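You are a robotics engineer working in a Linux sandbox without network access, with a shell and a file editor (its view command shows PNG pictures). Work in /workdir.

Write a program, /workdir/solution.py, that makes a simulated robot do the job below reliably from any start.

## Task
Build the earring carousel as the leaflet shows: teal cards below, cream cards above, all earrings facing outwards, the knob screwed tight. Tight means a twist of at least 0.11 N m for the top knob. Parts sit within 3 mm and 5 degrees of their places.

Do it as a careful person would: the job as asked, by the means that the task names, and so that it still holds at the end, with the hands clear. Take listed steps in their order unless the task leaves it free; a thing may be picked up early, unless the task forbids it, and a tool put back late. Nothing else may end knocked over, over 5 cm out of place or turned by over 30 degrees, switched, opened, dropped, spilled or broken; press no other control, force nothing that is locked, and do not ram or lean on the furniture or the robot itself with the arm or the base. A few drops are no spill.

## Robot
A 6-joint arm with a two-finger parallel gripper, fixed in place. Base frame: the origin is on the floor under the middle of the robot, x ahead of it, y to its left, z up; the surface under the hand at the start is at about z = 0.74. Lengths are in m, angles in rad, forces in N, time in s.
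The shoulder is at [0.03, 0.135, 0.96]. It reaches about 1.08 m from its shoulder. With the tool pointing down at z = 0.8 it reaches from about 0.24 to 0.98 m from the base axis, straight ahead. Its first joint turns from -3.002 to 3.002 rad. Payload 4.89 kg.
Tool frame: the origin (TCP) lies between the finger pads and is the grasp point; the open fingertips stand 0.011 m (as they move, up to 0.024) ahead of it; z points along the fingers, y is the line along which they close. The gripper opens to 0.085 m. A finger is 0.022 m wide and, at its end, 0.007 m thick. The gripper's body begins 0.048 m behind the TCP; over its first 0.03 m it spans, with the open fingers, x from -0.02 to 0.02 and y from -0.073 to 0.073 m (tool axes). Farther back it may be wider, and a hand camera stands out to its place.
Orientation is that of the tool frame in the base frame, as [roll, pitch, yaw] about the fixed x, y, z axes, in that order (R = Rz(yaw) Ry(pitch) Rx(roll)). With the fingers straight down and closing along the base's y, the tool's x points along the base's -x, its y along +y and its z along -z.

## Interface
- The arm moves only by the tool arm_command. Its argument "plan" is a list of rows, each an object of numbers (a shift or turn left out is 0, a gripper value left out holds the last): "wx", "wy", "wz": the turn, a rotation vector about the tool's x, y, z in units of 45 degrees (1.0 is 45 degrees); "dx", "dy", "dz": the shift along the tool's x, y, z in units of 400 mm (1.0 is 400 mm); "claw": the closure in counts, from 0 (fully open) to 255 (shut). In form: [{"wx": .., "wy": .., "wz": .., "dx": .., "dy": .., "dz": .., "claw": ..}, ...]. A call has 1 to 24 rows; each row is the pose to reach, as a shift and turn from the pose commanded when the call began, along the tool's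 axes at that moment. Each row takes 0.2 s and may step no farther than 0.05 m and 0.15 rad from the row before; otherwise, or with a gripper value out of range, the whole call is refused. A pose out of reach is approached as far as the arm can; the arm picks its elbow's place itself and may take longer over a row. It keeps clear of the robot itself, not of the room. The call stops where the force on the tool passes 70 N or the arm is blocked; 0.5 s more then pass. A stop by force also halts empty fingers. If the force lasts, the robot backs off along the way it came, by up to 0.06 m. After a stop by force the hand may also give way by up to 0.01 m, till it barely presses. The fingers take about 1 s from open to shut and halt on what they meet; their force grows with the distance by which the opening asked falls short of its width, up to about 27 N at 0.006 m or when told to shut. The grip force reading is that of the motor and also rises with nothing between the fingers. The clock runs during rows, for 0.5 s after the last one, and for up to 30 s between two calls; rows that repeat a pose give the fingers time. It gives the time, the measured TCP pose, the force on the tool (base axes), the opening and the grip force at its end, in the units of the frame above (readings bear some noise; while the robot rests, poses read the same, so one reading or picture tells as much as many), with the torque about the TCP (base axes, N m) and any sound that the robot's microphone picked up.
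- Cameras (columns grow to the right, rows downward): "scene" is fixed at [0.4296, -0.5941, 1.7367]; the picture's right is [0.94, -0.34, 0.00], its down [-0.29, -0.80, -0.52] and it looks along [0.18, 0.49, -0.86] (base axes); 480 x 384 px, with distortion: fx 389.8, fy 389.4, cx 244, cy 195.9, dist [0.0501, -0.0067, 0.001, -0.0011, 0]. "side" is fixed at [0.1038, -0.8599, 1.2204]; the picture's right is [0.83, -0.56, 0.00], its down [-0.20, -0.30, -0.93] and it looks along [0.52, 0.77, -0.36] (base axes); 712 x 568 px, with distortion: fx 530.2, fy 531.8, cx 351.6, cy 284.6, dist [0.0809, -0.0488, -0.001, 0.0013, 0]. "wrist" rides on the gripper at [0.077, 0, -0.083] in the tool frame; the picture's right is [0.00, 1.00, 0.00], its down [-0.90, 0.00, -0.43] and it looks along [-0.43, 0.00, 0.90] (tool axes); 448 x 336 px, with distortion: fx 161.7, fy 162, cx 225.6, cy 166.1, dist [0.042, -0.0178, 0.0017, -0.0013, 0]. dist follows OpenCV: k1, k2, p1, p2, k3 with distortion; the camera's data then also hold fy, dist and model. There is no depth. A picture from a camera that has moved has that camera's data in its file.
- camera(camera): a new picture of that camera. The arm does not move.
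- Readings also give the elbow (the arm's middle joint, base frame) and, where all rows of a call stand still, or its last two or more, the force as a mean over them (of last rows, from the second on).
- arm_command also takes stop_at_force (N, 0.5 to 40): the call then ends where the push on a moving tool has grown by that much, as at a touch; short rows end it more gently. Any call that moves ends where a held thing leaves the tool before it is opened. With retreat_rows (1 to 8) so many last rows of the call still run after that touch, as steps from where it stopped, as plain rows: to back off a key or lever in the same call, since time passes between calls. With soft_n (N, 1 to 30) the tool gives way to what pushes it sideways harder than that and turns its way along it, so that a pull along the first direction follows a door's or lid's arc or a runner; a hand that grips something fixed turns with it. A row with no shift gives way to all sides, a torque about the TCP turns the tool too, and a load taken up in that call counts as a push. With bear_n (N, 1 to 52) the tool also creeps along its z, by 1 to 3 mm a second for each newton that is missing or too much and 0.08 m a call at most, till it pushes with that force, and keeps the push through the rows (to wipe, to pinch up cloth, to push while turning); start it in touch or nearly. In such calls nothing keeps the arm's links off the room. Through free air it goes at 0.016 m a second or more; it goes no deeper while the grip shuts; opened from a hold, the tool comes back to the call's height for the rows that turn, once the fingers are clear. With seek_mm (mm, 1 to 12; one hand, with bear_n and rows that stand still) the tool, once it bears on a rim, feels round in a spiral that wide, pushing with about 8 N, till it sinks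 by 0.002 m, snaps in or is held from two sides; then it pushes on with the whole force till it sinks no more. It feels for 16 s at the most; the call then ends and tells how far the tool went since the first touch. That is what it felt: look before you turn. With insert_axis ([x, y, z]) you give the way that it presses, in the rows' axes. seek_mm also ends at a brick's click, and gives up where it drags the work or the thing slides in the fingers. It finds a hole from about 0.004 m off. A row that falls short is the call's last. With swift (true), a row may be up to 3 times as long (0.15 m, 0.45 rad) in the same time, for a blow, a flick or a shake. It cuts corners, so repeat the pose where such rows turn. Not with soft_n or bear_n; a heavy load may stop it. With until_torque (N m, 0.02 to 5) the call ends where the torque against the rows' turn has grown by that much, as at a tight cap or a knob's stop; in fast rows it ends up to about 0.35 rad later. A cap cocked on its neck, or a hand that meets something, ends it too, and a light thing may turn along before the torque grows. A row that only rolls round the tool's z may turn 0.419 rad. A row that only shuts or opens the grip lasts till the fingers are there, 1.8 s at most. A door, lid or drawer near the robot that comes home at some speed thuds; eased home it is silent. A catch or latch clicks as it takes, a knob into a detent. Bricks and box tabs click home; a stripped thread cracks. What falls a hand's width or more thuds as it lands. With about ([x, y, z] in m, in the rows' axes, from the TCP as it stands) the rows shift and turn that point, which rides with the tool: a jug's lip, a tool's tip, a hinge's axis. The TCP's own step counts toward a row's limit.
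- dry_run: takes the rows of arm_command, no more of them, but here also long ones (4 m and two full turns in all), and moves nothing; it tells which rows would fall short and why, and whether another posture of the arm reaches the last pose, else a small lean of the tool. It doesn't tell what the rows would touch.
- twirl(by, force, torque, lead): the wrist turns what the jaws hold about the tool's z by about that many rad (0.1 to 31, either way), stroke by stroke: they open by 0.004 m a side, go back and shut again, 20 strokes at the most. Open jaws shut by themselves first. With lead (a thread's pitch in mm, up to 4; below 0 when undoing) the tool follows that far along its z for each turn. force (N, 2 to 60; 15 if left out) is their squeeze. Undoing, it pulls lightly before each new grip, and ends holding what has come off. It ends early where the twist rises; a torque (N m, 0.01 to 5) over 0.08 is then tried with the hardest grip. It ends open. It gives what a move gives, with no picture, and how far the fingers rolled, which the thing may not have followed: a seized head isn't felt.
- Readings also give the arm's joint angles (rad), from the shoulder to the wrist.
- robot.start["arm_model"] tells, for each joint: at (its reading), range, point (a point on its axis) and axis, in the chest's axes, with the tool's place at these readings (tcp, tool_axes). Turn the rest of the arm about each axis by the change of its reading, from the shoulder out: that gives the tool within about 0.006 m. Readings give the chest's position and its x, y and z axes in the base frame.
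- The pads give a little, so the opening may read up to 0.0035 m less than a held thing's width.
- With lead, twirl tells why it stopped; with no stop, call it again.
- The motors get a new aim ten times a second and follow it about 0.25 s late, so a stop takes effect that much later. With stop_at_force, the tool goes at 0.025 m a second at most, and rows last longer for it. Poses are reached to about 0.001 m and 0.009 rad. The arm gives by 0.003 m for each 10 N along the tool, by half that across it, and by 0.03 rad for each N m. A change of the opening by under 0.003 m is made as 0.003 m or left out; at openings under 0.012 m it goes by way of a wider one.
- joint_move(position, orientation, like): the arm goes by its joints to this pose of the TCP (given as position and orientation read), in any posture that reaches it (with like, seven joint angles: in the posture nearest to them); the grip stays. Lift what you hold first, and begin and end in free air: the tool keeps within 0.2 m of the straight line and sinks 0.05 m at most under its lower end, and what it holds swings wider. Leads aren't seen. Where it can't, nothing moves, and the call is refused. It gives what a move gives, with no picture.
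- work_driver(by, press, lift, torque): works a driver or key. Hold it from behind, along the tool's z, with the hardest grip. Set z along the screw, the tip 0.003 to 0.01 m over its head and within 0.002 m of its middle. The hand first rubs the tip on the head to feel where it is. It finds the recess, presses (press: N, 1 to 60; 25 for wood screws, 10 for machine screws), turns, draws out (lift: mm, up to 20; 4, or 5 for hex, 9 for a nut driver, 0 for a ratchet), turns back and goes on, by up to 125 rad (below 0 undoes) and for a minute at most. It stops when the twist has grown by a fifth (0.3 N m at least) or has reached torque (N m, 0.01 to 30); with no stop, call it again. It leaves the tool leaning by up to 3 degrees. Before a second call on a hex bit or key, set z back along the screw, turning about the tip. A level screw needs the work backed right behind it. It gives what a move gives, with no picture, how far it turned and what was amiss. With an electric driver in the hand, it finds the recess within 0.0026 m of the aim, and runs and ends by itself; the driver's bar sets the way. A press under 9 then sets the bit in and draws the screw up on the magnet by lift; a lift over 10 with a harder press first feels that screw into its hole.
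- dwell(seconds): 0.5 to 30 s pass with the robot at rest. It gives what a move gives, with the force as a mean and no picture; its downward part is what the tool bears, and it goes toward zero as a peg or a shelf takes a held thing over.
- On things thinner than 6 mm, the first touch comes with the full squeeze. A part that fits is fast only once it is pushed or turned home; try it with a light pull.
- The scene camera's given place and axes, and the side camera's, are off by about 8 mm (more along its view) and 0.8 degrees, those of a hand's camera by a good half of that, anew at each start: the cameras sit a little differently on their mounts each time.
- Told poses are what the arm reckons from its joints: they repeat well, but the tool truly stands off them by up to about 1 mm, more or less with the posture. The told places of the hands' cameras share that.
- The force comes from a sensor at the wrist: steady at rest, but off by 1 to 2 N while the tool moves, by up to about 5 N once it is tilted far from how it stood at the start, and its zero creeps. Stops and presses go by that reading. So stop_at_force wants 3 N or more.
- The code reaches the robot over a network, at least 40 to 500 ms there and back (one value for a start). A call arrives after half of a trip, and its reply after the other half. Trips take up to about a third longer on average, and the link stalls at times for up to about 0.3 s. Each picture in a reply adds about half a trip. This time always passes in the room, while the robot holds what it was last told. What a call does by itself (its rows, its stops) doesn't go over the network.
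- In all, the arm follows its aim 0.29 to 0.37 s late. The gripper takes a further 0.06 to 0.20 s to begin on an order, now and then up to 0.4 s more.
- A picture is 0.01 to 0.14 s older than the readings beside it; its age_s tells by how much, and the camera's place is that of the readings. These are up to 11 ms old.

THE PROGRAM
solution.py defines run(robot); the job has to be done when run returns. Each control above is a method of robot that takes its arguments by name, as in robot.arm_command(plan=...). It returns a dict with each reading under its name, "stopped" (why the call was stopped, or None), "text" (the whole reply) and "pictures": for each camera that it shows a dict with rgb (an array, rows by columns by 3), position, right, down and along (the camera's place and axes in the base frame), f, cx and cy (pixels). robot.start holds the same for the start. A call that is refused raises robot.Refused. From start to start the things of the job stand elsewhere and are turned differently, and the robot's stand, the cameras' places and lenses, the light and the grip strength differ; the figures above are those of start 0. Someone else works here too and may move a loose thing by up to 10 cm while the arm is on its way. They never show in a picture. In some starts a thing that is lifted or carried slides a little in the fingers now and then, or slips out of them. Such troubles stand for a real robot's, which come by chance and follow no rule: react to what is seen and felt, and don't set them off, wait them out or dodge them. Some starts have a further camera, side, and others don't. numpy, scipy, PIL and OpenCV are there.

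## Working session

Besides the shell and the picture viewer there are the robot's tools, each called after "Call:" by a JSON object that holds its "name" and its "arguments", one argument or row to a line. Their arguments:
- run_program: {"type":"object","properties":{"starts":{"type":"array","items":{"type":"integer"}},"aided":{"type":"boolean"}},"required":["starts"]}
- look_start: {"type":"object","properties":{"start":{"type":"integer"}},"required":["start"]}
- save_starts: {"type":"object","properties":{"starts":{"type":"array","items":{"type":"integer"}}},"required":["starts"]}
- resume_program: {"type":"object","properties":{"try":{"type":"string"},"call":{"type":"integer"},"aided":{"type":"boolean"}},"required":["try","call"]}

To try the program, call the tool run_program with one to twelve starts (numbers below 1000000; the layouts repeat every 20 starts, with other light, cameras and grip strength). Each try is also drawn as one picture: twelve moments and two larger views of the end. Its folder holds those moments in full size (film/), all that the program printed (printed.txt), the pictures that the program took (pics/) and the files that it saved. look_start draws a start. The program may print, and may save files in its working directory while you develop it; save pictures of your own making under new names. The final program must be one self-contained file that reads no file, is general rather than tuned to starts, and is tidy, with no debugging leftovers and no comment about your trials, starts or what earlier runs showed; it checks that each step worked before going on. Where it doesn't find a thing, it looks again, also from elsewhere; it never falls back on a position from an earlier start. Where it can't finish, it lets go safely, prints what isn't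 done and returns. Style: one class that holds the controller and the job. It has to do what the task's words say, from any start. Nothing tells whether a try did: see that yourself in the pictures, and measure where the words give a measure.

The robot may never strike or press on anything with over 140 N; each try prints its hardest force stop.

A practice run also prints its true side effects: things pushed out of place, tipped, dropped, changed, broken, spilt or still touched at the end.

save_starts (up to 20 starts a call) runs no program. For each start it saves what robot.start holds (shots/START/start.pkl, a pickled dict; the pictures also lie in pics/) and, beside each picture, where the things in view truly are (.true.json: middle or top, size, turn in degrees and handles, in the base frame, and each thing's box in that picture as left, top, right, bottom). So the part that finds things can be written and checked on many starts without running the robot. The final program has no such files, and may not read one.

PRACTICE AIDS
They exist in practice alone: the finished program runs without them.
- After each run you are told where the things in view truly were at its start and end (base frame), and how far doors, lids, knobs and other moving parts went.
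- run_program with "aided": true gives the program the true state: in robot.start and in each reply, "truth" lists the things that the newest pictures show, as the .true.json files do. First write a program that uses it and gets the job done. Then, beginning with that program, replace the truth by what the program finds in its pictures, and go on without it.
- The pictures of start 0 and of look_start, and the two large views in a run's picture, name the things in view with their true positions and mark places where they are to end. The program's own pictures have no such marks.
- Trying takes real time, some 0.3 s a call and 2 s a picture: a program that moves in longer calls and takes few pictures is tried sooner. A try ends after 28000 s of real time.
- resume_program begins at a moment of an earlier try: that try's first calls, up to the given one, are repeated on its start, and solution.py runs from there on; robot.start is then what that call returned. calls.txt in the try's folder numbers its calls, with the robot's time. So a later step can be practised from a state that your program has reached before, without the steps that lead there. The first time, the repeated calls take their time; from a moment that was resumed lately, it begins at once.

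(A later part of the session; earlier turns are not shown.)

```bash
cd /workdir; cp -r src src_057; cat plan.py; cat t45.py; cat t46.py; cat t47.py; cat off.py; cat ls.sh
```

```text
exec(open('off.py').read())
class Plan(CarouselBuilder):
    quiet=False
    def __init__(s,lay):
        super().__init__(Fake(lay)); d=pickle.load(open(f'lay/{lay}.pkl','rb')); s.lay=lay
        _,s.clutter_gap,s.clutter_top=d['maps']; setstate(s,d['state'])
        v=pinhole(s.robot.start['pictures']['wrist']); v.usable=v.valid; s.last_view=v; s.reading=dict(s.reading); s.rows=0; s.notes=[]
        for t in s.things: t.face=np.full((24,32,3),np.nan); t.lost=False
        s.robot.Refused=KeyError; s.robot.twirl=lambda **k:dict(s.reading,stopped='torque asked')
    def tool(s): return s.aim if hasattr(s,'aim') else super().tool()
    def drive(s,poses,openings=None,retrace=True,**o):
        for p in poses:
            if s.links(p) is None: s.notes.append('unreach %s'%(p[:3,3].round(2)));break
        if s.held and len(poses)>5:
            h=max(p[2,3] for p in poses)-max(poses[0][2,3],poses[-1][2,3]); j=max(apart(a,b,3) for a,b in zip(poses,poses[1:]))
            if h>0.05 or j>0.05: s.notes.append('^%.0f/%.0f'%(h*1e3,j*1e3))
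        s.aim=poses[-1]; s.rows+=len(poses)
        if openings and openings[-1] is not None: s.opening=openings[-1]
        return True
    def rehearse(s,path): pass
    def gripping(s,t): return True
    def snap(s):
        if s.held: s.held.pose=s.aim@s.in_hand
        return SimpleNamespace(**{**vars(s.last_view),'tool':s.aim,'hand':hand_shape(85)})
    def measure(s,*a,**k): return True
    def check_hold(s,v): pass
    def check_seated(s,t): return s.look_at([t],0.2+0.8*t.model.radius)
    def read_card(s,c): s.check_seated(c); return True
    def find_lost(s):
        for t in s.things: t.lost=False
    def survey(s): pass
    def pick(s,t,g):
        P=t.pose@g; s.notes.append(f"{t.name[:2]}{leaning(P@DOWN)/DEG:.0f}"); super().pick(t,g)
    def move_part(s,t,l):
        r=super().move_part(t,l); s.notes.append(f'MOVE{int(r)}'); return r
    def move_card(s,t,l):
        r=super().move_card(t,l); s.notes.append(f'MOVEC{int(r)}'); return r
    def poke(s,t):
        r=super().poke(t); s.notes.append(f'POKE{int(r)}'); return r
    def persist(s,name,step):
        try: step()
        except RuntimeError as e: s.notes.append(f'FAIL {name}: {e}'); s.held=None
        return True
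if __name__=='__main__' and len(sys.argv)>1 and sys.argv[0]=='plan.py':
  for lay in map(int,sys.argv[1:]):
    t0=time.time(); B=Plan(lay)
    import io,contextlib
    with contextlib.redirect_stdout(io.StringIO()): B.build()
    print(lay,'rows',B.rows,'t',round(time.time()-t0),' '.join(B.notes),flush=True)
exec(open('off.py').read())
for f in sorted(sum((glob.glob(f'runs/{p}*/log.pkl') for p in sys.argv[1:]),[])):
    L=pickle.load(open(f,'rb')); V=[v for v in L['views'] if v['tag']=='hover_over' and 'card' in v['things'][v['held']][0]]
    calls=[c for c in L['calls'] if 'position' in c[2]]; seq=[]; last=None
    for v in V:
        j=min(range(len(calls)),key=lambda j:np.linalg.norm(calls[j][2]['position']-v['tool'][:3,3]))
        name=v['things'][v['held']][0]; hs=None
        for c in calls[j+1:j+3]:
            r=c[2]
            if c[1].get('stop_at_force') and r['stopped'] and 'asked' in r['stopped']:
                T=shift(*r['position'])@turn(*Rotation.from_euler('xyz',r['orientation']).as_rotvec())
                z=(T@v['in_hand'])[2,3]-v['table']; seat=min((0.008,0.032,0.127),key=lambda s:abs(z-s-0.015)); hs=(z-seat)*1e3
                cd=min([a for a in r['truth'] if a['name']=='earring card'],key=lambda a:np.linalg.norm(np.array(a['centre'])-r['position']))
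                e=(np.array(cd['centre'])-apply(T@v['in_hand'],[0,0,.034]))*1e3; e=(T@v['in_hand'])[:3,:3].T@e
                break
        key=(v['held'],v['in_hand'].round(6).tobytes())
        if key!=last:
            if seq: print(f[5:17],head,seq)
            seq=[]; last=key
            if hs is not None: head=f"{name[:5]} true-belief {e.round(1)} tilt {cd['tilt']}"
        if hs is not None and (seq or hs>10): seq.append(float(round(hs,1)))
    if seq: print(f[5:17],head,seq)
exec(open('off.py').read())
R=[]
for f in sorted(sum((glob.glob(f'runs/{p}*/log.pkl') for p in sys.argv[1:]),[])):
    L=pickle.load(open(f,'rb')); V=[(k,v) for k,v in enumerate(L['views']) if v['tag']=='hover_over' and 'card' in v['things'][v['held']][0]]
    calls=[c for c in L['calls'] if 'position' in c[2]]; last=None
    for k,v in V:
        j=min(range(len(calls)),key=lambda j:np.linalg.norm(calls[j][2]['position']-v['tool'][:3,3]))
        name=v['things'][v['held']][0]
        cs=[c for c in calls[j+1:j+3] if c[1].get('stop_at_force')]
        if not cs: continue
        r0=cs[0][2]; r=cs[-1][2]
        T=shift(*r0['position'])@turn(*Rotation.from_euler('xyz',r0['orientation']).as_rotvec())
        z=(T@v['in_hand'])[2,3]-v['table']
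        if z<0.04: continue
        tn='large tier' if name[0]=='t' else 'small tier'
        tier=[a for a in r0['truth'] if a['name']==tn]
        if not tier: continue
        tier=tier[0]
        cd=min([a for a in r0['truth'] if a['name']=='earring card'],key=lambda a:np.linalg.norm(np.array(a['centre'])-r0['position']))
        d=np.array(cd['centre'])-tier['centre']; yaw=tier['yaw']*DEG+QUARTER*round(wrap(np.arctan2(d[1],d[0])-tier['yaw']*DEG)/QUARTER)
        d=turn(z=-yaw)[:3,:3]@d*1e3-[59 if name[0]=='t' else 41,0,0]
        b=turn(z=-yaw)[:3,:3]@((T@v['in_hand'])[:3,3]-tier['centre'])*1e3-[58 if name[0]=='t' else 40,0,0]
        key=(v['held'],v['in_hand'].round(6).tobytes())
        landed=bool(r['stopped']) and (r['position'][2]-r0['position'][2])>-0.0075
        R.append(dict(run=f[5:17],k=k,name=name[:5],first=key!=last,landed=landed,d=d[:2],b=b[:2],dyaw=wrap(cd['yaw']*DEG-QUARTER-yaw)/DEG,tilt=cd['tilt'],ttilt=tier['tilt'],lean=round(np.degrees(np.arcsin(-T[2,0]))),side=int(np.sign(v['in_hand'][1,0])),bear=wrap(yaw-np.arctan2(*tier['centre'][1::-1]))/DEG)); last=key
pickle.dump(R,open('land.pkl','wb'))
for n in 'teal ','cream':
    for s in -1,1:
        A=[r for r in R if r['first'] and r['name']==n and r['side']==s and r['tilt']<1]
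        D=np.array([[*r['d'],r['dyaw'],*r['b']] for r in A]); print(n,s,len(A),'landed',sum(r['landed'] for r in A),'mean',D.mean(0),'sd',D.std(0))
A=[r for r in R if r['tilt']<1]
for n in 'teal ','cream':
  print(n,'landed/all by x (rows) and y (cols -4..4)')
  for x in range(-3,4): print(x,' '.join(f"{sum(r['landed'] for r in S):2}/{len(S):<2}" for y in range(-4,5) for S in [[r for r in A if r['name']==n and round(r['d'][0])==x and round(r['d'][1])==y]]))
for run,n in ('057_start139','cream'),('052_start134','cream'),('052_start126','teal '):
    for r in R:
        if r['run']==run and r['name']==n and r['first']: print(r)
exec(open('off.py').read())
from multiprocessing import Pool
def one(f):
    R=[]; run=f.split('/')[1]; B=restore(run); L=B.L
    V=[(k,v) for k,v in enumerate(L['views']) if v['tag']=='hover_over' and 'card' in v['things'][v['held']][0]]
    calls=[c for c in L['calls'] if 'position' in c[2]]; last=None
    TT=lambda r:shift(*r['position'])@turn(*Rotation.from_euler('xyz',r['orientation']).as_rotvec())
    for k,v in V:
        key=(v['held'],v['in_hand'].round(6).tobytes()); first=key!=last; last=key
        if not first: continue
        j=min(range(len(calls)),key=lambda j:np.linalg.norm(calls[j][2]['position']-v['tool'][:3,3]))
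        name=v['things'][v['held']][0]; cs=[c for c in calls[j+1:j+3] if c[1].get('stop_at_force')]
        if len(cs)<2 or (v['tool']@v['in_hand'])[2,3]-v['table']<0.056: continue
        setstate(B,v); w=replay(B,v); tier=B.named('large tier' if name[0]=='t' else 'small tier'); before=tier.pose
        held=v['tool']@v['in_hand']; seat=min(tier.model.seats,key=lambda s:apart(tier.pose@s,held))
        if not B.measure(tier,[w],LOOSE/10,0.27): continue
        goal=tier.pose@seat; r0,r1=cs[0][2],cs[1][2]
        tt=[a for a in r0['truth'] if a['name']==tier.name]
        if not tt: continue
        tt=tt[0]; true=shift(*tt['centre'][:2],tier.pose[2,3])@turn(z=heading(tier.pose)+wrap(tt['yaw']*DEG-heading(tier.pose),QUARTER))@seat
        cd=min([a for a in r0['truth'] if a['name']=='earring card'],key=lambda a:np.linalg.norm(np.array(a['centre'])-r0['position']))
        f2=lambda P,Q:step_between(P,Q)[:2]*1e3
        inh=(goal[:3,:3].T@(np.array(cd['centre'])-apply(TT(r0)@v['in_hand'],[.001,0,.034])))[:2]*1e3
        R.append(dict(run=run,k=k,name=name[:5],hover=f2(before@seat,held),arm0=f2(goal,TT(r0)@v['in_hand']),arm1=f2(goal,TT(r1)@v['in_hand']),vis=f2(true,goal),prior=f2(true,before@seat),inh=inh,tilt=cd['tilt'],landed=bool(r1['stopped']) and r0['position'][2]-r1['position'][2]<0.0075,side=int(np.sign(v['in_hand'][1,0])),lean=round(np.degrees(np.arcsin(-v['tool'][2,0]))),aimerr=f2(goal,v['aim']@v['in_hand'])-f2(goal,held)))
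    return R
if __name__=='__main__':
    R=sum(Pool(2).map(one,sorted(sum((glob.glob(f'runs/{p}*/log.pkl') for p in sys.argv[1:]),[]))),[]); pickle.dump(R,open('land2.pkl','wb'))
    for n in 'teal ','cream':
        A=[r for r in R if r['name']==n and r['tilt']<1]; print(n,len(A),sum(r['landed'] for r in A))
        for q in 'hover','aimerr','arm0','arm1','prior','vis','inh':
            D=np.array([r[q]*[1,r['side']] for r in A]); print('  ',q,'mean',D.mean(0),'sd',D.std(0))
    A=[r for r in R if r['tilt']<1]; g=lambda q:np.array([r[q][1]*r['side'] for r in A])
    print(np.corrcoef([g(q) for q in ('hover','aimerr','arm0','arm1','prior','vis','inh')]))
    y=g('arm0')+g('vis')+g('inh'); l=np.array([r['landed'] for r in A])
    for a in np.arange(-3,3,.5): m=(y>=a)&(y<a+.5); print(a,l[m].sum(),m.sum(),end=' | ')
    print(); y=g('arm0')
    for a in np.arange(-3,3,.5): m=(y>=a)&(y<a+.5); print(a,l[m].sum(),m.sum(),end=' | ')
import glob,pickle,time,sys
for f in sorted(glob.glob('src/*.py')): exec(compile(open(f).read() if f<'src/c' else '',f,'exec'))
exec(compile(''.join(open(f).read() for f in sorted(glob.glob('src/[c-y]_*.py'))),'cls','exec'))
from vv import montage
from tl import truth
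np.set_printoptions(precision=2,suppress=True,linewidth=170)
class Fake:
    def __init__(s,start): s.start=pickle.load(open(f'shots/{start%20}/start.pkl','rb'))
    def camera(s,camera): return {'pictures':{'wrist':s.pic}}
def replay(B,e):
    B.robot.pic=e['pic']; B.tool=lambda:e['tool']; B.reading=dict(B.reading,width=e.get('width',0.085)); v=B.snap(); v.tag=e['tag']; v.e=e; return v
def draw(B,v,things=None,scale=3):
    im=cv2.resize(np.clip(v.rgb,0,255).astype(np.uint8),None,fx=scale,fy=scale,interpolation=cv2.INTER_CUBIC)
    for t in things or B.things:
        pose=inverse(B.camera(v))@t.pose
        for pts,n,mat in visible_edges(v,t.model,pose,B.in_the_way(v,t)):
            px=project(v,apply(pose,pts)); miss,found=find_edges(v,px,n,mat,2)
            for p,m,f in zip(px,miss,found):
                cv2.circle(im,tuple(np.round((p+.5)*scale-.5).astype(int).tolist()),1,(0,255,0) if f and abs(m)<.9 else (255,0,0),-1)
    return im
TN={'foot':'carousel foot','ring':'bearing ring','spacer':'spacer tube','knob':'top knob','rack':'card rack','teal card':'earring card','cream card':'earring card','other card':'earring card'}
def err(name,pose,T):
    c=apply(pose,[0,0,SHAPES[name].height/2]); m=[t for t in T if t['name']==TN.get(name,name)]
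    if not m: return None
    t=min(m,key=lambda t:np.linalg.norm(np.array(t['centre'])-c))
    e=np.r_[(c-t['centre'])*1e3, wrap(heading(pose)-t['yaw']*DEG,QUARTER)/DEG if ('tier' in name or 'card' in name or name=='rack') else 0]
    return e.round(1)
def new(name,pose=None): return SimpleNamespace(name=name,model=SHAPES[name],pose=np.eye(4) if pose is None else pose)
def restore(run,k=None):
    L=pickle.load(open(f'runs/{run}/log.pkl','rb')); B=CarouselBuilder(Fake(int(run.split('start')[1])))
    B.L=L
    P=[p for f in sorted(glob.glob(f'runs/{run}/pic[0-9].pkl')) for p in pickle.load(open(f,'rb'))]
    for v,p in zip(L['views'],P): v['pic']=p
    if L['maps']: _,B.clutter_gap,B.clutter_top=L["maps"]
    setstate(B,L["end"] if k is None else L["views"][k]); return B
def setstate(B,e):
    B.things=[make(n,p,b) for n,p,b in e['things']]
    for t in B.things: t.base=None if t.base is None else B.things[t.base]
    B.held=None if e['held'] is None else B.things[e['held']]; B.in_hand=e['in_hand']; B.mount=e['mount']; B.table=e['table']; B.gains=e.get('gains',B.gains); B.aim=e['aim']; B.opening=e["opening"]; B.edge=e.get("edge",B.edge); B.edge_length=1.297
    for t,x in zip(B.things,e.get("extra",[])): t.lost,t.done,t.face=x; t.face=None if t.face is None else t.face.reshape(24,32,3)
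def view(B,k): return replay(B,B.L['views'][k])
# usage: ls.sh run  - story of a run
sed 's/  */ /g' runs/$1/log.txt | grep -E "${2:-STEP|INJECT|PRINT|LOCATED|PICK|let go|DRAG|POKE|LOST|Error|real}" | cut -c1-${3:-135}
```

```bash
cd /workdir; cat src/b_vision.py
```

```text
# ------------------------------------------------------------------------------------------------ pictures

TABLE_COLOUR = np.array([128.0, 144.0, 162.0])
PRINTED = 0.2
CREAM = unit(np.array([1.0, 0.94, 0.8]))
# For each material a measure of colour that rises where the material ends, and the least rise per pixel at an edge.
CONTRAST = {
    "walnut": (lambda c: c @ [-0.5, 0.0, 1.0], 8),
    "oak": (lambda c: c @ [-0.7, 0.0, 1.0], 8),
    "brass": (lambda c: c @ [-0.3, 0.0, 1.0], 6),
    "brass top": (lambda c: c @ [-1.0, 0.0, 0.5], 6),
    "black": (lambda c: c @ [0.2, 0.4, 0.4], 8),
    "hollow": (lambda c: c @ [0.8, 0.4, 0.0], 5),
    "table": (lambda c: c @ [1.0, 0.0, -1.0], 5),
    "teal": (lambda c: c @ [1.0, -0.5, -0.4], 5),
    "cream": (lambda c: np.linalg.norm(np.cross(c, CREAM), axis=-1) - 0.3 * c @ CREAM, 4),
}
# Each material's log(red / green), log(green / blue) and log brightness, and how much these vary.
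TONES = {
    "black": ((0.04, 0.01, 4.15), (0.05, 0.05, 0.35)),
    "walnut": ((0.27, 0.18, 4.1), (0.07, 0.12, 0.35)),
    "oak": ((0.19, 0.27, 4.65), (0.06, 0.1, 0.3)),
    "brass": ((0.15, 0.55, 4.7), (0.14, 0.25, 0.5)),
    "teal": ((-0.42, 0.06, 4.4), (0.2, 0.1, 0.4)),
    "cream": ((0.09, 0.1, 4.8), (0.06, 0.08, 0.4)),
}


def resemblance(colours, material):
    """How much each of these colours looks like a material, from 0 to 1."""
    red, green, blue = np.moveaxis(np.log(np.maximum(colours, 0) + 10), -1, 0)
    mean, spread = TONES[material]
    tones = np.stack([red - green, green - blue, (red + green + blue) / 3], axis=-1)
    return 1 / (1 + (np.sum(((tones - mean) / spread) ** 2, axis=-1) / 7) ** 2)


def likeness(colours, material):
    """How much a patch of colours looks like a material, from 0 to 1."""
    return resemblance(np.median(colours, axis=0), material) if len(colours) else 0.0


def pinhole(picture):
    """The picture without its lens distortion."""
    lens = np.array([[picture["f"], 0, picture["cx"]], [0, picture.get("fy", picture["f"]), picture["cy"]], [0, 0, 1]])
    rgb = np.asarray(picture["rgb"], np.float32)
    maps = cv2.initUndistortRectifyMap(lens, np.array(picture.get("dist", np.zeros(5)), float), None, lens,
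                                       rgb.shape[1::-1], cv2.CV_32FC1)
    valid = (maps[0] >= 0) & (maps[0] <= rgb.shape[1] - 1) & (maps[1] >= 0) & (maps[1] <= rgb.shape[0] - 1)
    return SimpleNamespace(rgb=cv2.remap(rgb, *maps, cv2.INTER_LANCZOS4, borderMode=cv2.BORDER_REPLICATE),
                           focal=lens.diagonal()[:2], centre=lens[:2, 2], valid=valid)


def project(view, points):
    """Pixels of points that are given in the camera's frame."""
    return points[..., :2] / np.maximum(points[..., 2:], 5 * MM) * view.focal + view.centre


def pick_pixels(mask, pixels):
    """The mask's values at these pixels; false outside the picture."""
    cells = np.round(pixels).astype(int)
    within = (cells >= 0).all(axis=-1) & (cells < mask.shape[::-1]).all(axis=-1)
    cells[~within] = 0
    return within & mask[cells[..., 1], cells[..., 0]]


def colours_at(view, pixels):
    """Colours at a two-dimensional array of pixels."""
    pixels = pixels.astype(np.float32)
    return cv2.remap(view.rgb, pixels[..., 0], pixels[..., 1], cv2.INTER_CUBIC, borderMode=cv2.BORDER_REPLICATE)


def cover(view, model, pose):
    """The pixels that a model covers, its pose given in the camera's frame."""
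    mask = np.zeros(view.valid.shape, np.uint8)
    for part in model.solids:
        points = apply(pose, part.corners)
        if points[:, 2].max() > 20 * MM:
            cv2.fillConvexPoly(mask, cv2.convexHull(np.round(project(view, points)).astype(np.int32)), 1)
    return mask > 0


def sight_lines(view):
    """For each pixel the point that it shows at a depth of 1, in the camera's frame."""
    pixels = np.stack(np.indices(view.valid.shape)[::-1], axis=-1)
    return np.dstack([(pixels - view.centre) / view.focal, np.ones(view.valid.shape)])


def depth_image(view, model, pose):
    """The depth at which each pixel shows a model, whose pose is given in the camera's frame."""
    depth, lines, eye = np.full(view.valid.shape, np.inf), sight_lines(view), inverse(pose)[:3, 3]
    for part in model.solids:
        mask = cover(view, SimpleNamespace(solids=[part]), pose)
        slope = lines[mask] @ pose[:3, :3] @ part.planes[:, :3].T
        reach = -(part.planes[:, :3] @ eye + part.planes[:, 3]) / np.minimum(slope, -1e-9)
        depth[mask] = np.minimum(depth[mask], np.where(slope < -0.02, reach, 0).max(axis=1))
    return depth


def silhouette_worth(views, model, turns, centres, floor):
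    """For many poses of a model at once: the sum of the views' evidence over its silhouettes, and their area."""
    hull = ConvexHull(np.vstack([part.corners for part in model.solids]))
    a, b, c = hull.points[hull.simplices].transpose(1, 0, 2)
    facets, rotations = np.cross(b - a, c - a) / 4, turns.as_matrix()
    samples = np.random.default_rng(0).permutation(model.skin)[:150] - model.centre
    points = centres[:, None] + samples @ rotations.transpose(0, 2, 1)
    worth, area = np.zeros((2, len(centres)))
    for view in views:
        local = apply(inverse(view.camera), points)
        columns, rows = np.clip(np.round(project(view, local)), 0, np.subtract(view.valid.shape[::-1], 1)).astype(int).T
        evidence = view.evidence[rows, columns].T * (local[..., 2] < view.depth[rows, columns].T + 3 * MM)
        size = np.abs(np.einsum("ni,nij->nj", unit(centres - view.camera[:3, 3]), rotations) @ facets.T).sum(axis=1)
        worth += size * np.where(points[..., 2] < floor - 2 * MM, -1, evidence).mean(axis=1)
        area += size * (evidence != 0).mean(axis=1)
    return worth, area


def best_silhouette(views, model, turns, centres, freedom, floor):
    """Breeds the best pose from seeds, varying them along and about the base axes that freedom names."""
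    random = np.random.default_rng(0)
    for scale in np.geomspace(1, 0.05, 10):
        best = np.tile(np.argsort(-silhouette_worth(views, model, turns, centres, floor)[0])[:50], 20)
        steps = random.normal(size=(len(best), 6)) * np.repeat([8 * MM, 25 * DEG], 3) * scale * freedom
        steps[:50] = 0
        turns, centres = Rotation.from_rotvec(steps[:, 3:]) * turns[best], centres[best] + steps[:, :3]
    return shift(*centres[0]) @ turn(*turns[0].as_rotvec()) @ shift(*-model.centre)


def pattern(face):
    """How far the upper middle of a card's face differs from smooth shading. Fronts exceed PRINTED, backs don't."""
    core = face[3:-3, 11:-2]
    seen = np.isfinite(core[..., 0])
    if seen.sum() < 100:
        return 0.0
    ramps = np.column_stack([np.ones(seen.sum()), *np.nonzero(seen)])
    shading = ramps @ np.linalg.lstsq(ramps, core[seen], rcond=None)[0]
    return np.quantile(np.linalg.norm(core[seen] - shading, axis=1), 0.75)


def correlation(a, b):
    """How alike two card faces are where both were seen, from -1 to 1."""
    both = np.isfinite(a + b)[..., 0]
    if both.sum() < 150:
        return 0.0
    a, b = (face[both] - face[both].mean(axis=0) for face in (a, b))
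    return np.sum(a * b) / (np.linalg.norm(a) * np.linalg.norm(b))


def hidden(part, eye, points, margin, behind=False):
    """Which lines of sight pass through a solid before their point, or with behind anywhere. All in its frame."""
    rays = points - eye
    hit = np.linalg.norm(np.cross(unit(rays), part.centre - eye), axis=1) < part.radius + margin
    if hit.any():
        slope = rays[hit] @ part.planes[:, :3].T
        slope[np.abs(slope) < 1e-9] = 1e-9
        reach = (margin - part.planes[:, :3] @ eye - part.planes[:, 3]) / slope
        enter, leave = np.where(slope < 0, reach, 0).max(axis=1), np.where(slope > 0, reach, np.inf).min(axis=1)
        hit[hit] = (enter < leave) & (behind | (enter < 1))
    return hit


def cut_near(corners, pose):
    """The corners of what is left of a prism in front of the camera."""
    depth = apply(pose, corners)[:, 2] - 20 * MM
    low, high = np.split(np.arange(len(corners)), 2)
    start, end = np.r_[low, high, low], np.r_[np.roll(low, 1), np.roll(high, 1), high]
    start, end = (ends[depth[start] * depth[end] < 0] for ends in (start, end))
    share = depth[start] / (depth[start] - depth[end])
    return np.vstack([corners[depth >= 0], corners[start] + share[:, None] * (corners[end] - corners[start])])


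def outline(view, corners, pose):
    """Points along the outline of a convex body as the camera sees it, and their outward normals in the picture."""
    pixels = project(view, apply(pose, corners))
    start = cv2.convexHull(pixels.astype(np.float32), returnPoints=False)[:, 0]
    end = np.roll(start, -1)
    sides = pixels[end] - pixels[start]
    lengths = np.linalg.norm(sides, axis=1)
    counts = np.where(lengths > 1.0, np.clip(np.round(lengths / 2.5), 1, 40), 0).astype(int)
    side = np.repeat(np.arange(len(start)), counts)
    share = (np.arange(len(side)) - np.repeat(np.cumsum(counts) - counts, counts) + 0.5) / counts[side]
    points = corners[start[side]] + share[:, None] * (corners[end[side]] - corners[start[side]])
    return points, unit(sides[side] @ np.array([[0.0, -1.0], [1.0, 0.0]]))


def unhidden(points, eye, pose, others, margin, material=None):
    """Which points of a model no other model hides, nor backs with the same material. Points and eye in its frame."""
    keep = np.ones(len(points), bool)
    for other, place in others:
        into = inverse(place) @ pose
        there, seen_from = apply(into, points), apply(into, eye)
        lifted = there + 1.5 * margin * unit(seen_from - there)
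        for part in other.solids:
            keep &= ~hidden(part, seen_from, lifted, margin, behind=material is not None and part.material == material)
    return keep


def visible_edges(view, model, pose, others, hollows=True):
    """The edges of a model that should show in a view, as (points, normals, material).

    others lists (model, pose) of what may hide them. Poses are in the camera's frame.
    """
    eye = inverse(pose)[:3, 3]
    pieces = [(part.corners, part.material, part) for part in model.solids if part.material]
    pieces += [(rim, kind, None) for rim, kind in model.rims
               if unit(eye - rim[0])[2] > 0.25 and (hollows or kind != "hollow")]
    edges = []
    for corners, material, owner in pieces:
        corners = cut_near(corners, pose)
        if len(corners) < 4:
            continue
        points, normals = outline(view, corners, pose)
        pixels = project(view, apply(pose, points))
        keep = pick_pixels(view.valid, pixels + 5 * normals) & pick_pixels(view.valid, pixels - 5 * normals)
        if material == "brass" and any(piece[1] == "brass top" for piece in pieces):
            keep &= points[:, 2] < corners[-1, 2] - MM
        if not keep.any():
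            continue
        margin = 1.3 * np.linalg.norm(points.mean(axis=0) - eye) / view.focal[0]
        for part in model.solids:
            if part is not owner and (owner is not None or part.corners[:, 2].max() > corners[0, 2] + MM):
                keep &= ~hidden(part, eye, points, margin, behind=owner is not None)
        keep[keep] = unhidden(points[keep], eye, pose, others, margin, material)
        if keep.any():
            edges.append((points[keep], normals[keep], material))
    return edges


def visible_surface(view, model, pose, others):
    """The pixels of points on a model's first solid that show in a view, away from the solid's outline."""
    base = model.solids[0]
    points = base.centre + 0.8 * (base.skin[::1 + len(base.skin) // 200] - base.centre)
    points = points[(apply(pose, points)[:, 2] > 15 * MM) & pick_pixels(view.valid, project(view, apply(pose, points)))]
    points = points[unhidden(points, inverse(pose)[:3, 3], pose, others, 2 * MM)]
    return project(view, apply(pose, points))


def find_edges(view, pixels, normals, material, reach):
    """How far along its normal each edge point truly lies, in pixels, and whether an edge was found there."""
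    measure, least = CONTRAST[material]
    offsets = np.arange(-reach - 1.0, reach + 1.01, 0.25)
    line = pixels[:, None] + offsets[None, :, None] * normals[:, None]
    aside = 0.6 * normals[:, None, ::-1] * [1, -1]
    profile = measure((colours_at(view, line + aside) + colours_at(view, line - aside)) / 2)
    rise = 4 * ndimage.gaussian_filter1d(profile, 2.0, axis=1, order=1)[:, 3:-3]
    peak = np.clip(rise.argmax(axis=1), 1, rise.shape[1] - 2)
    before, top, after = (rise[np.arange(len(peak)), peak + k] for k in (-1, 0, 1))
    fraction = np.clip(0.5 * (before - after) / np.minimum(before - 2 * top + after, -1e-6), -1, 1)
    return offsets[peak + 3] + 0.25 * fraction, (top >= np.maximum(before, after)) & (top > least)


def align(sights, spread, reaches):
    """Fits parameters so that models' edges meet those in the pictures.

    A sight is (view, model, place, others): place(parameters) is the model's pose in the camera's frame.
    spread is how far each parameter may plausibly be from zero. Glare and blur make all edges of a material seem
    to lie a little farther in or out, so that is fitted along. Returns the parameters, the number of edge points
    that were confirmed and the number that should have been.
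    """
    count = len(spread)
    values, firmness = np.zeros(count), np.r_[spread, np.full(len(CONTRAST), 0.5)] ** -2
    for reach in reaches:
        rows, misses, expected = [np.zeros((0, len(firmness)))], [np.zeros(0)], 0
        for view, model, place, others in sights:
            pose = place(values)
            varied = [place(values + 1e-5 * change) for change in np.eye(count)]
            for points, normals, material in visible_edges(view, model, pose, others, hollows=reach <= 3):
                pixels = project(view, apply(pose, points))
                miss, found = find_edges(view, pixels, normals, material, reach)
                slopes = [((project(view, apply(p, points)) - pixels) * normals).sum(axis=1) / 1e-5 for p in varied]
                rows.append(np.transpose(slopes + [np.full(len(miss), m == material) for m in CONTRAST])[found])
                misses.append(miss[found])
                expected += len(miss)
        rows, misses = np.vstack(rows), np.concatenate(misses)
        change = np.zeros(len(firmness))
        for scale in np.geomspace(reach, max(0.35, reach / 6), 5):
            weights = 1 / (1 + ((misses - rows @ change) / scale) ** 2) / 0.5 ** 2
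            change = np.linalg.solve(rows.T * weights @ rows + np.diag(firmness),
                                     rows.T * weights @ misses - np.r_[values, np.zeros(len(CONTRAST))] * firmness)
        values = values + change[:count]
    return values, np.sum(np.abs(misses) < 0.9), expected


def even_regions(rgb, usable):
    """A picture's smoothed log colours, its regions of even colour as labels, and the size and tone of each region."""
    smooth = cv2.GaussianBlur(np.log(np.maximum(rgb, 0) + 12), (0, 0), 1.3)
    slope = np.sqrt(sum(cv2.Sobel(smooth, cv2.CV_32F, *d, scale=1 / 8) ** 2 for d in ((1, 0), (0, 1))).sum(axis=2))
    regions = ndimage.label(ndimage.binary_opening((slope < 0.035) & usable, iterations=2))[0]
    sizes = np.bincount(regions.ravel())
    return smooth, regions, sizes, {k: np.median(smooth[regions == k], axis=0) for k in np.flatnonzero(sizes > 60) if k}


def white_balance(view):
    """Gains that give the table its usual colour. It is the bluest of the large even regions."""
    sizes, tones = even_regions(view.rgb, view.valid)[2:]
    main = max(tones, key=lambda k: tones[k] @ [-1, 0, 1] + 0.2 * np.log(sizes[k]))
    return (TABLE_COLOUR / (np.exp(tones[main]) - 12)).astype(np.float32)


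def bare_table(rgb, usable):
    """The pixels that show the bare table."""
    def alike(change, darkest):
        bright = change.mean(axis=-1)
        return ((change @ [1, 0, -1] < 0.11) & (np.abs(change @ [1, -2, 1]) < 0.16) & (change @ [1, 0, -1] > -0.3)
                & (bright > darkest) & (bright < 0.3))

    smooth, regions, _, tones = even_regions(rgb, usable)
    usual = np.log(TABLE_COLOUR + 12)
    core = np.isin(regions, [k for k in tones if alike(tones[k] - usual, -0.55)])
    weight = cv2.GaussianBlur(core.astype(np.float32), (0, 0), 5)[..., None]
    nearby = (cv2.GaussianBlur(smooth * core[..., None], (0, 0), 5) + 1e-3 * usual) / (weight + 1e-3)
    sharp = cv2.GaussianBlur(np.log(np.maximum(rgb, 0) + 12), (0, 0), 0.8)
    table = ndimage.binary_opening(usable & alike(sharp - nearby, -0.42))
    return ndimage.binary_propagation(core & table, mask=table)


# ------------------------------------------------------------------------------------------------ maps of the table

CELL = 4 * MM
MAP_CORNER = np.array([-0.3, -1.3])
MAP_SIZE = (425, 650)
MAP_POINTS = MAP_CORNER + CELL * np.stack(np.indices(MAP_SIZE), axis=-1)


def cells_of(points):
    """The map's cells under these points, as an index."""
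    cells = np.clip(np.round((points[..., :2] - MAP_CORNER) / CELL), 0, np.subtract(MAP_SIZE, 1)).astype(int)
    return cells[..., 0], cells[..., 1]


def onto_map(view, camera, mask, height):
    """A mask of a picture, cast onto the level plane at a height."""
    lens = np.array([[view.focal[0], 0, view.centre[0]], [0, view.focal[1], view.centre[1]], [0, 0, 1]])
    plane = np.array([[0, CELL, MAP_CORNER[0]], [CELL, 0, MAP_CORNER[1]], [0, 0, height], [0, 0, 1]])
    return cv2.warpPerspective(mask.astype(np.float32), lens @ inverse(camera)[:3] @ plane, MAP_SIZE[::-1],
                               flags=cv2.INTER_LINEAR | cv2.WARP_INVERSE_MAP) > 0.5


def hull_of(points):
    """The cells of the map that lie within the convex hull of points."""
    cells = np.stack(cells_of(points)[::-1], axis=-1).astype(np.int32)
    return cv2.fillConvexPoly(np.zeros(MAP_SIZE, np.uint8), cv2.convexHull(cells), 1) > 0


def depth_within(mask):
    """How far inside a map's mask each cell lies; below zero outside."""
    return CELL * (ndimage.distance_transform_edt(mask) - ndimage.distance_transform_edt(~mask))


def cheapest_path(cost, start, end):
    """A smooth path between two points over a map of costs."""
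    cost, points = cost[::2, ::2], MAP_POINTS[::2, ::2].reshape(-1, 2)
    nodes = np.arange(cost.size).reshape(cost.shape)
    steps = [step for step in product(range(-2, 3), repeat=2) if np.gcd(*step) == 1]
    heads = np.concatenate([nodes[2:-2, 2:-2].ravel() for _ in steps])
    tails = np.concatenate([np.roll(nodes, step, (0, 1))[2:-2, 2:-2].ravel() for step in steps])
    weights = (cost.flat[heads] + cost.flat[tails]) * np.linalg.norm(points[heads] - points[tails], axis=1)
    first, last = (np.linalg.norm(points - point, axis=1).argmin() for point in (start, end))
    before = sparse.csgraph.dijkstra(sparse.csr_matrix((weights, (heads, tails)), (cost.size,) * 2), indices=first,
                                     return_predecessors=True)[1]
    trail = [last]
    while trail[0] != first:
        trail.insert(0, before[trail[0]])
    path = np.vstack([start, points[trail[1:-1]], end])
    for _ in range(3):
        path[1:-1] = (path[:-2] + 2 * path[1:-1] + path[2:]) / 4
    return path


def lengths_along(points):
    return np.r_[0, np.cumsum(np.linalg.norm(np.diff(points, axis=0), axis=1) + 1e-9)]


def resample(points, marks, at):
    """Rows of points that lie at rising marks, interpolated at other marks."""
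    return np.column_stack([np.interp(at, marks, column) for column in np.transpose(points)])


def footprint_peaks(taken, model, yaws, count):
    """The places and yaws at which a model's underside best matches the taken cells, with free cells around."""
    base = model.solids[0].corners
    half = int(np.linalg.norm(base, axis=1).max() / CELL) + 6
    scores = []
    for yaw in yaws:
        inner = np.zeros((2 * half + 1,) * 2, np.uint8)
        rim = (apply(turn(z=yaw), base)[:, 1::-1] / CELL + half) * 16
        cv2.fillConvexPoly(inner, cv2.convexHull(rim.astype(np.int32)), 1, shift=4)
        gap = ndimage.distance_transform_edt(1 - inner)
        core, around = ndimage.binary_erosion(inner), (gap > 1.5) & (gap < 4.5)
        scores.append(cv2.filter2D(taken.astype(np.float32), -1, core / core.sum() - around / around.sum()))
    best = np.max(scores, axis=0)
    peaks = []
    while len(peaks) < count and best.max() > 0.3:
        cell = np.unravel_index(best.argmax(), MAP_SIZE)
        peaks.append((MAP_POINTS[cell], yaws[np.argmax([score[cell] for score in scores])]))
        best[np.linalg.norm(MAP_POINTS - MAP_POINTS[cell], axis=-1) < max(half * CELL * 0.6, 30 * MM)] = 0
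    return peaks
```

```bash
cd /workdir; cat mc.py; cat t29.py; nproc; sh ls.sh 057_start145 "blocked|PRINT|STOP.*block" 220 | head -20
```

```text
exec(open('plan.py').read().split("if __name__")[0])
class MC(Plan):
    def look_at(s,things,distance=0.22,shun=()): return s.snap()
    def drag(s,card,m,sp):
        a=middle(card); r=super().drag(card,m,sp); s.notes.append(f'D{np.linalg.norm(middle(card)-a)*1e3:.0f}' if r else 'D-'); return r
    def poke(s,t):
        a=middle(t); r=CarouselBuilder.poke(s,t); s.notes.append(f'P{(middle(t)-a)[:2]*1e3}' if r else 'P-'); return r
    def move_card(s,t,l):
        r=CarouselBuilder.move_card(s,t,l); r and s.notes.append('MOVEC'); return r
def staged(lay,colour,rng,cls=MC):
    B=cls(lay); foot=B.named('foot')
    for n in ['ring','large tier']+(['spacer','small tier','knob'] if colour=='cream' else []):
        t=B.named(n); t.pose=foot.pose@shift(z=SEAT_HEIGHT[n])@turn(z=0.3); t.base=foot
    if colour=='cream':
        T=B.named('large tier')
        for c,seat in zip([t for t in B.things if t.name=='teal card'],T.model.seats): c.pose=T.pose@seat; c.base=T; c.done=True
    cards=sorted([t for t in B.things if t.name==colour+' card'],key=lambda c:-np.hypot(*c.pose[:2,3]))
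    k=rng.integers(4) if rng.random()<.5 else 0; T=B.named('large tier' if colour=='teal' else 'small tier')
    for c,seat in zip(cards[:k],T.model.seats): c.pose=T.pose@seat; c.base=T; c.done=True
    B.aim=B.within_reach(hand_at([*cards[k].pose[:2,3],1.05],0))
    return B,cards[k],T
def flat(B,card,rng,sig=0.045):
    room=B.room(card); p0=card.pose[:2,3].copy()
    for _ in range(999):
        p=p0+rng.normal(0,sig,2); pose=resting(card.model,turn(z=rng.uniform(0,7))@turn(y=QUARTER*rng.choice([-1,1])),[*p,B.table])
        if room[cells_of(apply(pose,card.model.skin))].min()>2*MM: card.pose=pose; card.base=None; return
if __name__=='__main__' and sys.argv[0]=='mc.py':
  for seed in eval(sys.argv[1]):
    rng=np.random.default_rng(seed); lay=seed%20; colour=['teal','cream'][seed//20%2]
    B,card,T=staged(lay,colour,rng); p0=middle(card); flat(B,card,rng); p=middle(card); t0=time.time()
    try: B.fetch(card,T,B.free_seats(T,card),lambda t:abs(t-30*DEG)/2); ok='ok'
    except RuntimeError as e: ok='FAIL'
    print(seed,ok,colour,'r %.2f'%np.linalg.norm(p[:2]-B.shoulder[:2]),(p[:2]*1e3).round(),((p-p0)[:2]*1e3).round(),'t',round(time.time()-t0),' '.join(B.notes)[:170],flush=True)
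exec(open('mc.py').read().split("if __name__=='__main__' and sys.argv[0]=='mc.py'")[0])
class T(MC):
    def set_down(s,pose):
        s.notes.append(f'->lean{leaning(pose)/DEG:.0f}/h{leaning(s.holding_at(pose)@DOWN)/DEG:.0f}'); t=s.held; super().set_down(pose)
        if leaning(pose)<40*DEG: t.pose=resting(t.model,np.eye(4),[*middle(t)[:2],s.table])
for seed in eval(sys.argv[1]):
    rng=np.random.default_rng(seed); B=T(seed%20); foot=B.named('foot')
    for n in ['ring','large tier','spacer']:
        t=B.named(n); t.pose=foot.pose@shift(z=SEAT_HEIGHT[n])@turn(z=0.3); t.base=foot
    L=B.named('large tier')
    for c,seat in zip([t for t in B.things if t.name=='teal card'],L.model.seats): c.pose=L.pose@seat; c.base=L; c.done=True
    t=B.named('small tier'); room=B.room(t); p0=t.pose[:2,3].copy()
    while 1:
        p=p0+rng.random()*(foot.pose[:2,3]-p0)+rng.normal(0,.06,2); pose=resting(t.model,turn(z=rng.uniform(0,7))@turn(y=126*DEG)@turn(z=0),[*p,B.table])
        if room[cells_of(apply(pose,t.model.skin))].min()>2*MM: t.pose=pose; break
    hub=np.arctan2(*t.pose[1::-1,2])-np.arctan2(p[1],p[0]); t0=time.time()
    try: B.fetch(t,foot,[shift(z=0.121)@turn(z=y) for y in YAWS[::4]],abs); ok='ok'
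    except RuntimeError as e: ok='FAIL'
    print(seed,ok,(p*1e3).round(),'hub',round(wrap(hub)/DEG),'t',round(time.time()-t0),' '.join(B.notes)[:200],flush=True)
2
[332 803s] PRINT Setback at cream card 3: the arm stopped in row 14: the held thing left the tool; the commanded pose is now the measured one.
[391 955s] PRINT Setback at cream card 3: the arm stopped in row 21: the held thing left the tool; the commanded pose is now the measured one.
[459 1098s] PRINT Setback at cream card 4: the arm stopped in row 8: the held thing left the tool; the commanded pose is now the measured one.
[470 1128s] STOP [20] row 2: the arm was blocked (forearm on so [0.7424, -0.0156, 0.7876] [0.0, -0.2, 0.3] 0.0 
[471 1130s] PRINT Setback at cream card 4: the arm stopped in row 2: the arm was blocked (forearm on something outside); the commanded pose is now the measured one.
[476 1148s] STOP [20] row 2: the arm was blocked (forearm on so [0.7408, -0.0158, 0.7869] [0.0, 0.7, 0.1] 0.0 
[477 1150s] PRINT Setback at cream card 4: the arm stopped in row 2: the arm was blocked (forearm on something outside); the commanded pose is now the measured one.
[482 1169s] STOP [20] row 2: the arm was blocked (forearm on so [0.7418, -0.0161, 0.7877] [-0.4, 0.4, 0.3] 0.0 
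[483 1171s] PRINT Setback at cream card 4: the arm stopped in row 2: the arm was blocked (forearm on something outside); the commanded pose is now the measured one.
[488 1189s] STOP [20] row 2: the arm was blocked (forearm on so [0.7401, -0.0168, 0.7864] [0.2, 0.3, 0.8] 0.0 
[489 1191s] PRINT Setback at cream card 4: the arm stopped in row 2: the arm was blocked (forearm on something outside); the commanded pose is now the measured one.
[494 1210s] STOP [20] row 2: the arm was blocked (forearm on so [0.7417, -0.0158, 0.7872] [0.1, 0.4, 0.3] 0.0 
[495 1212s] PRINT Setback at cream card 4: the arm stopped in row 2: the arm was blocked (forearm on something outside); the commanded pose is now the measured one.
[500 1230s] STOP [20] row 2: the arm was blocked (forearm on so [0.7396, -0.0151, 0.7865] [0.4, 0.1, 0.4] 0.0 
[501 1232s] PRINT Setback at cream card 4: the arm stopped in row 2: the arm was blocked (forearm on something outside); the commanded pose is now the measured one.
[506 1250s] STOP [20] row 2: the arm was blocked (forearm on so [0.742, -0.0164, 0.7868] [-0.1, 0.7, 0.7] 0.0 
[507 1252s] PRINT Setback at cream card 4: the arm stopped in row 2: the arm was blocked (forearm on something outside); the commanded pose is now the measured one.
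[509 1255s] PRINT Not done: cream card 4, the check of the cream cards
```

```bash
cd /workdir; python3 t45.py 051 052 057 | cut -c1-230; python3 t46.py 051 052 057 | head -22
```

```text
051_start121 teal  true-belief [ 1.6 -0.2 -0.4] tilt 0 [13.4, 13.9]
051_start122 teal  true-belief [1.3 0.2 1. ] tilt 0 [12.9]
051_start122 cream true-belief [ 1.  -0.  -0.2] tilt 0 [15.1, 15.0, 14.9]
051_start123 cream true-belief [ 0.4  0.4 -0.2] tilt 0 [15.0]
051_start124 teal  true-belief [1.3 2.1 0.2] tilt 0 [13.9]
051_start124 cream true-belief [ 1.1 -0.3  0.4] tilt 0 [14.7]
051_start125 cream true-belief [ 0.8 -1.1 -0.9] tilt 0 [14.1, 14.4]
052_start126 teal  true-belief [1.1 0.1 2.2] tilt 0 [13.0, 13.3, 13.0, 13.1, 12.9, 13.0, 12.9, 10.2, 13.1, 13.2, 13.0, 13.0, 13.1, 13.3, 13.2, 13.3, 12.8, 13.3, 13.3, 13.0, 13.0, 13.1, 13.1, 13.2, 13.0]
052_start126 teal  true-belief [ 1.9  1.8 -2.9] tilt 2 [17.1]
052_start126 cream true-belief [ 1.  -1.1  1.1] tilt 0 [15.1]
052_start127 teal  true-belief [ 1.1 -1.7  0.2] tilt 0 [13.7, 13.8]
052_start127 teal  true-belief [ 1.2  0.1 -0.4] tilt 2 [13.3, 13.4]
052_start127 cream true-belief [1.  0.3 0.3] tilt 0 [14.6]
052_start127 cream true-belief [ 1.3 -0.2  0.7] tilt 0 [14.3, 14.2, 14.6, 14.5]
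052_start128 teal  true-belief [ 0.8  1.3 -0.1] tilt 0 [14.4]
052_start128 cream true-belief [ 1.7  0.6 -3.2] tilt 1 [18.5]
052_start129 teal  true-belief [ 1.2 -0.1  0.5] tilt 0 [13.7]
052_start129 cream true-belief [ 1.  -0.1 -0.6] tilt 0 [14.8, 14.7]
052_start130 teal  true-belief [ 0.5 -0.1 -0.3] tilt 1 [13.2, 13.3]
052_start130 cream true-belief [ 0.6 -0.7  0.1] tilt 0 [14.8, 14.6]
052_start130 cream true-belief [ 1.1 -0.2  0.6] tilt 0 [14.4, 14.2]
052_start130 cream true-belief [ 1.3 -0.5  0.2] tilt 0 [14.8, 14.7, 14.6, 14.7, 14.6, 14.6]
052_start131 cream true-belief [ 0.3 -0.9  0.3] tilt 0 [14.2, 14.2]
052_start132 cream true-belief [1.  1.5 0.1] tilt 0 [14.5]
052_start134 cream true-belief [ 1.2 -0.1  0.5] tilt 0 [14.6]
052_start134 cream true-belief [1.3 0.4 0.4] tilt 0 [14.7, 14.6, 14.9, 14.7, 14.6, 14.6, 14.6, 14.8, 14.7, 14.6, 14.5]
052_start135 cream true-belief [ 1.3  1.7 -6.3] tilt 1 [20.0]
052_start135 cream true-belief [ 1.1  0.6 -0. ] tilt 0 [14.8, 14.8, 14.8, 14.5]
052_start136 cream true-belief [0.7 1.3 0.1] tilt 0 [14.6, 14.5]
057_start138 cream true-belief [1.5 0.9 0.6] tilt 0 [14.5]
057_start138 cream true-belief [1.4 0.1 0.4] tilt 0 [14.7, 14.7]
057_start139 cream true-belief [ 1.  -0.5  0.3] tilt 0 [14.8, 14.9, 14.8, 14.9, 14.4, 14.5, 14.4, 14.8, 14.7, 14.3, 14.6, 17.1, 17.0, 17.0, 16.8, 16.8, 17.0, 17.0, 17.1, 17.1, 16.8, 20.1]
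057_start139 cream true-belief [ 1.1 -1.2  0.1] tilt 0 [15.0, 14.8]
057_start141 teal  true-belief [ 0.6  1.9 -0.1] tilt 0 [13.6]
057_start141 teal  true-belief [ 1.5  1.2 -1. ] tilt 1 [14.5]
057_start141 cream true-belief [ 1.7  0.5 -0.1] tilt 0 [14.6, 14.4, 14.4]
057_start142 teal  true-belief [ 1.4 -2.7 -3.5] tilt 4 [14.8, 14.8, 14.7, 14.9]
057_start142 cream true-belief [ 1.4  0.3 -0.5] tilt 0 [14.9, 14.8, 14.7]
057_start143 teal  true-belief [0.9 1.1 0.9] tilt 0 [14.2]
057_start143 cream true-belief [ 1.2 -0.2 -3.4] tilt 1 [19.5]
057_start144 teal  true-belief [ 0.9 -2.1  0.4] tilt 0 [13.9, 14.0]
057_start144 cream true-belief [1.4 0.6 0.6] tilt 0 [14.7]
057_start144 cream true-belief [ 0.5 -4.  -6.9] tilt 4 [20.2, 20.3, 20.1, 20.4, 19.5, 20.3, 19.6, 19.8, 23.0, 19.3, 18.9, 18.4, 18.1, 17.7]
057_start145 teal  true-belief [1.8 0.4 0.2] tilt 0 [13.0, 12.8]
057_start145 cream true-belief [ 1.4 -0.9  0.3] tilt 0 [13.9, 13.9]
057_start146 teal  true-belief [ 1.3 -0.1 -2.1] tilt 1 [15.3]
057_start146 cream true-belief [ 1.   0.3 -4.5] tilt 1 [18.7]
057_start147 teal  true-belief [2.  2.1 0.4] tilt 0 [13.6]
057_start147 cream true-belief [ 1.7 -0.9 -5.1] tilt 1 [19.1, 19.2, 9.9]
057_start147 cream true-belief [ 1.6  3.6 -0.1] tilt 1 [15.2, 15.2, 15.0]
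057_start147 cream true-belief [ 1.5  0.7 -0.2] tilt 0 [15.3, 15.0]
057_start148 teal  true-belief [1.5 0.9 0.1] tilt 0 [13.9]
057_start149 teal  true-belief [ 1.2 -0.9 -0.1] tilt 0 [14.0, 13.9]
057_start149 cream true-belief [ 1.   0.5 -6.2] tilt 1 [20.1]
057_start149 cream true-belief [0.8 0.3 0.2] tilt 0 [14.8]
teal  -1 59 landed 9 mean [ 0.04  0.39 -0.02 -0.16  0.09] sd [0.58 0.7  0.43 0.58 0.73]
teal  1 55 landed 8 mean [ 0.25 -0.24  0.07  0.04 -0.11] sd [0.44 0.86 0.32 0.54 0.77]
cream -1 62 landed 19 mean [ 0.06 -0.    0.03 -0.14 -0.41] sd [0.56 1.02 0.4  0.6  1.04]
cream 1 40 landed 8 mean [ 0.39  0.12 -0.02  0.19  0.48] sd [0.6  1.16 0.47 0.62 1.1 ]
teal  landed/all by x (rows) and y (cols -4..4)
-3  0/0   0/0   0/0   0/0   0/0   0/0   0/0   0/0   0/0 
-2  0/0   0/0   0/0   0/1   0/0   0/0   0/0   0/0   0/0 
-1  1/1   0/0   1/2   0/1   0/6   1/3   0/0   1/1   0/0 
0  0/0   1/1   5/6   4/14  1/43  5/27  2/2   0/0   0/0 
1  1/1   1/1   3/4   1/5   0/16  2/7   0/1   2/2   0/0 
2  1/1   0/0   1/1   0/0   0/0   0/0   1/1   0/0   0/0 
3  0/0   1/1   0/0   0/0   1/1   1/1   0/0   0/0   1/1 
cream landed/all by x (rows) and y (cols -4..4)
-3  0/0   0/0   0/0   0/0   0/0   0/0   0/0   0/0   0/0 
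-2  0/0   0/0   0/0   0/0   0/0   0/0   1/1   0/0   0/0 
-1  0/0   0/0   0/0   2/4   1/11  2/7   0/0   0/0   0/0 
0  3/3   3/3   9/9   7/15  2/31  5/17  3/3   3/3   0/0 
1  3/3   1/1   7/8   2/10  0/12  1/12  4/4   3/3   1/1 
2  0/0   0/0   0/0   0/0   0/2   0/0   0/0   0/0   0/0 
3  0/0   1/1   0/0   0/0   0/0   1/1   0/0   0/0   0/0 
{'run': '057_start139', 'k': 75, 'name': 'cream', 'first': True, 'landed': False, 'd': array([ 0.01, -0.28]), 'b': array([-0.4 , -0.33]), 'dyaw': 0.0, 'tilt': 0, 'ttilt': 0, 'lean': 30, 'side': -1, 'bear': np.float64(-158.79829237044288)}
{'run': '057_start139', 'k': 79, 'name': 'cream', 'first': True, 'landed': True, 'd': array([ 0.01, -0.28]), 'b': array([-0.54, -0.14]), 'dyaw': 0.0, 'tilt': 0, 'ttilt': 0, 'lean': 15, 'side': -1, 'bear': np.float64(-68.79829237044288)}
```

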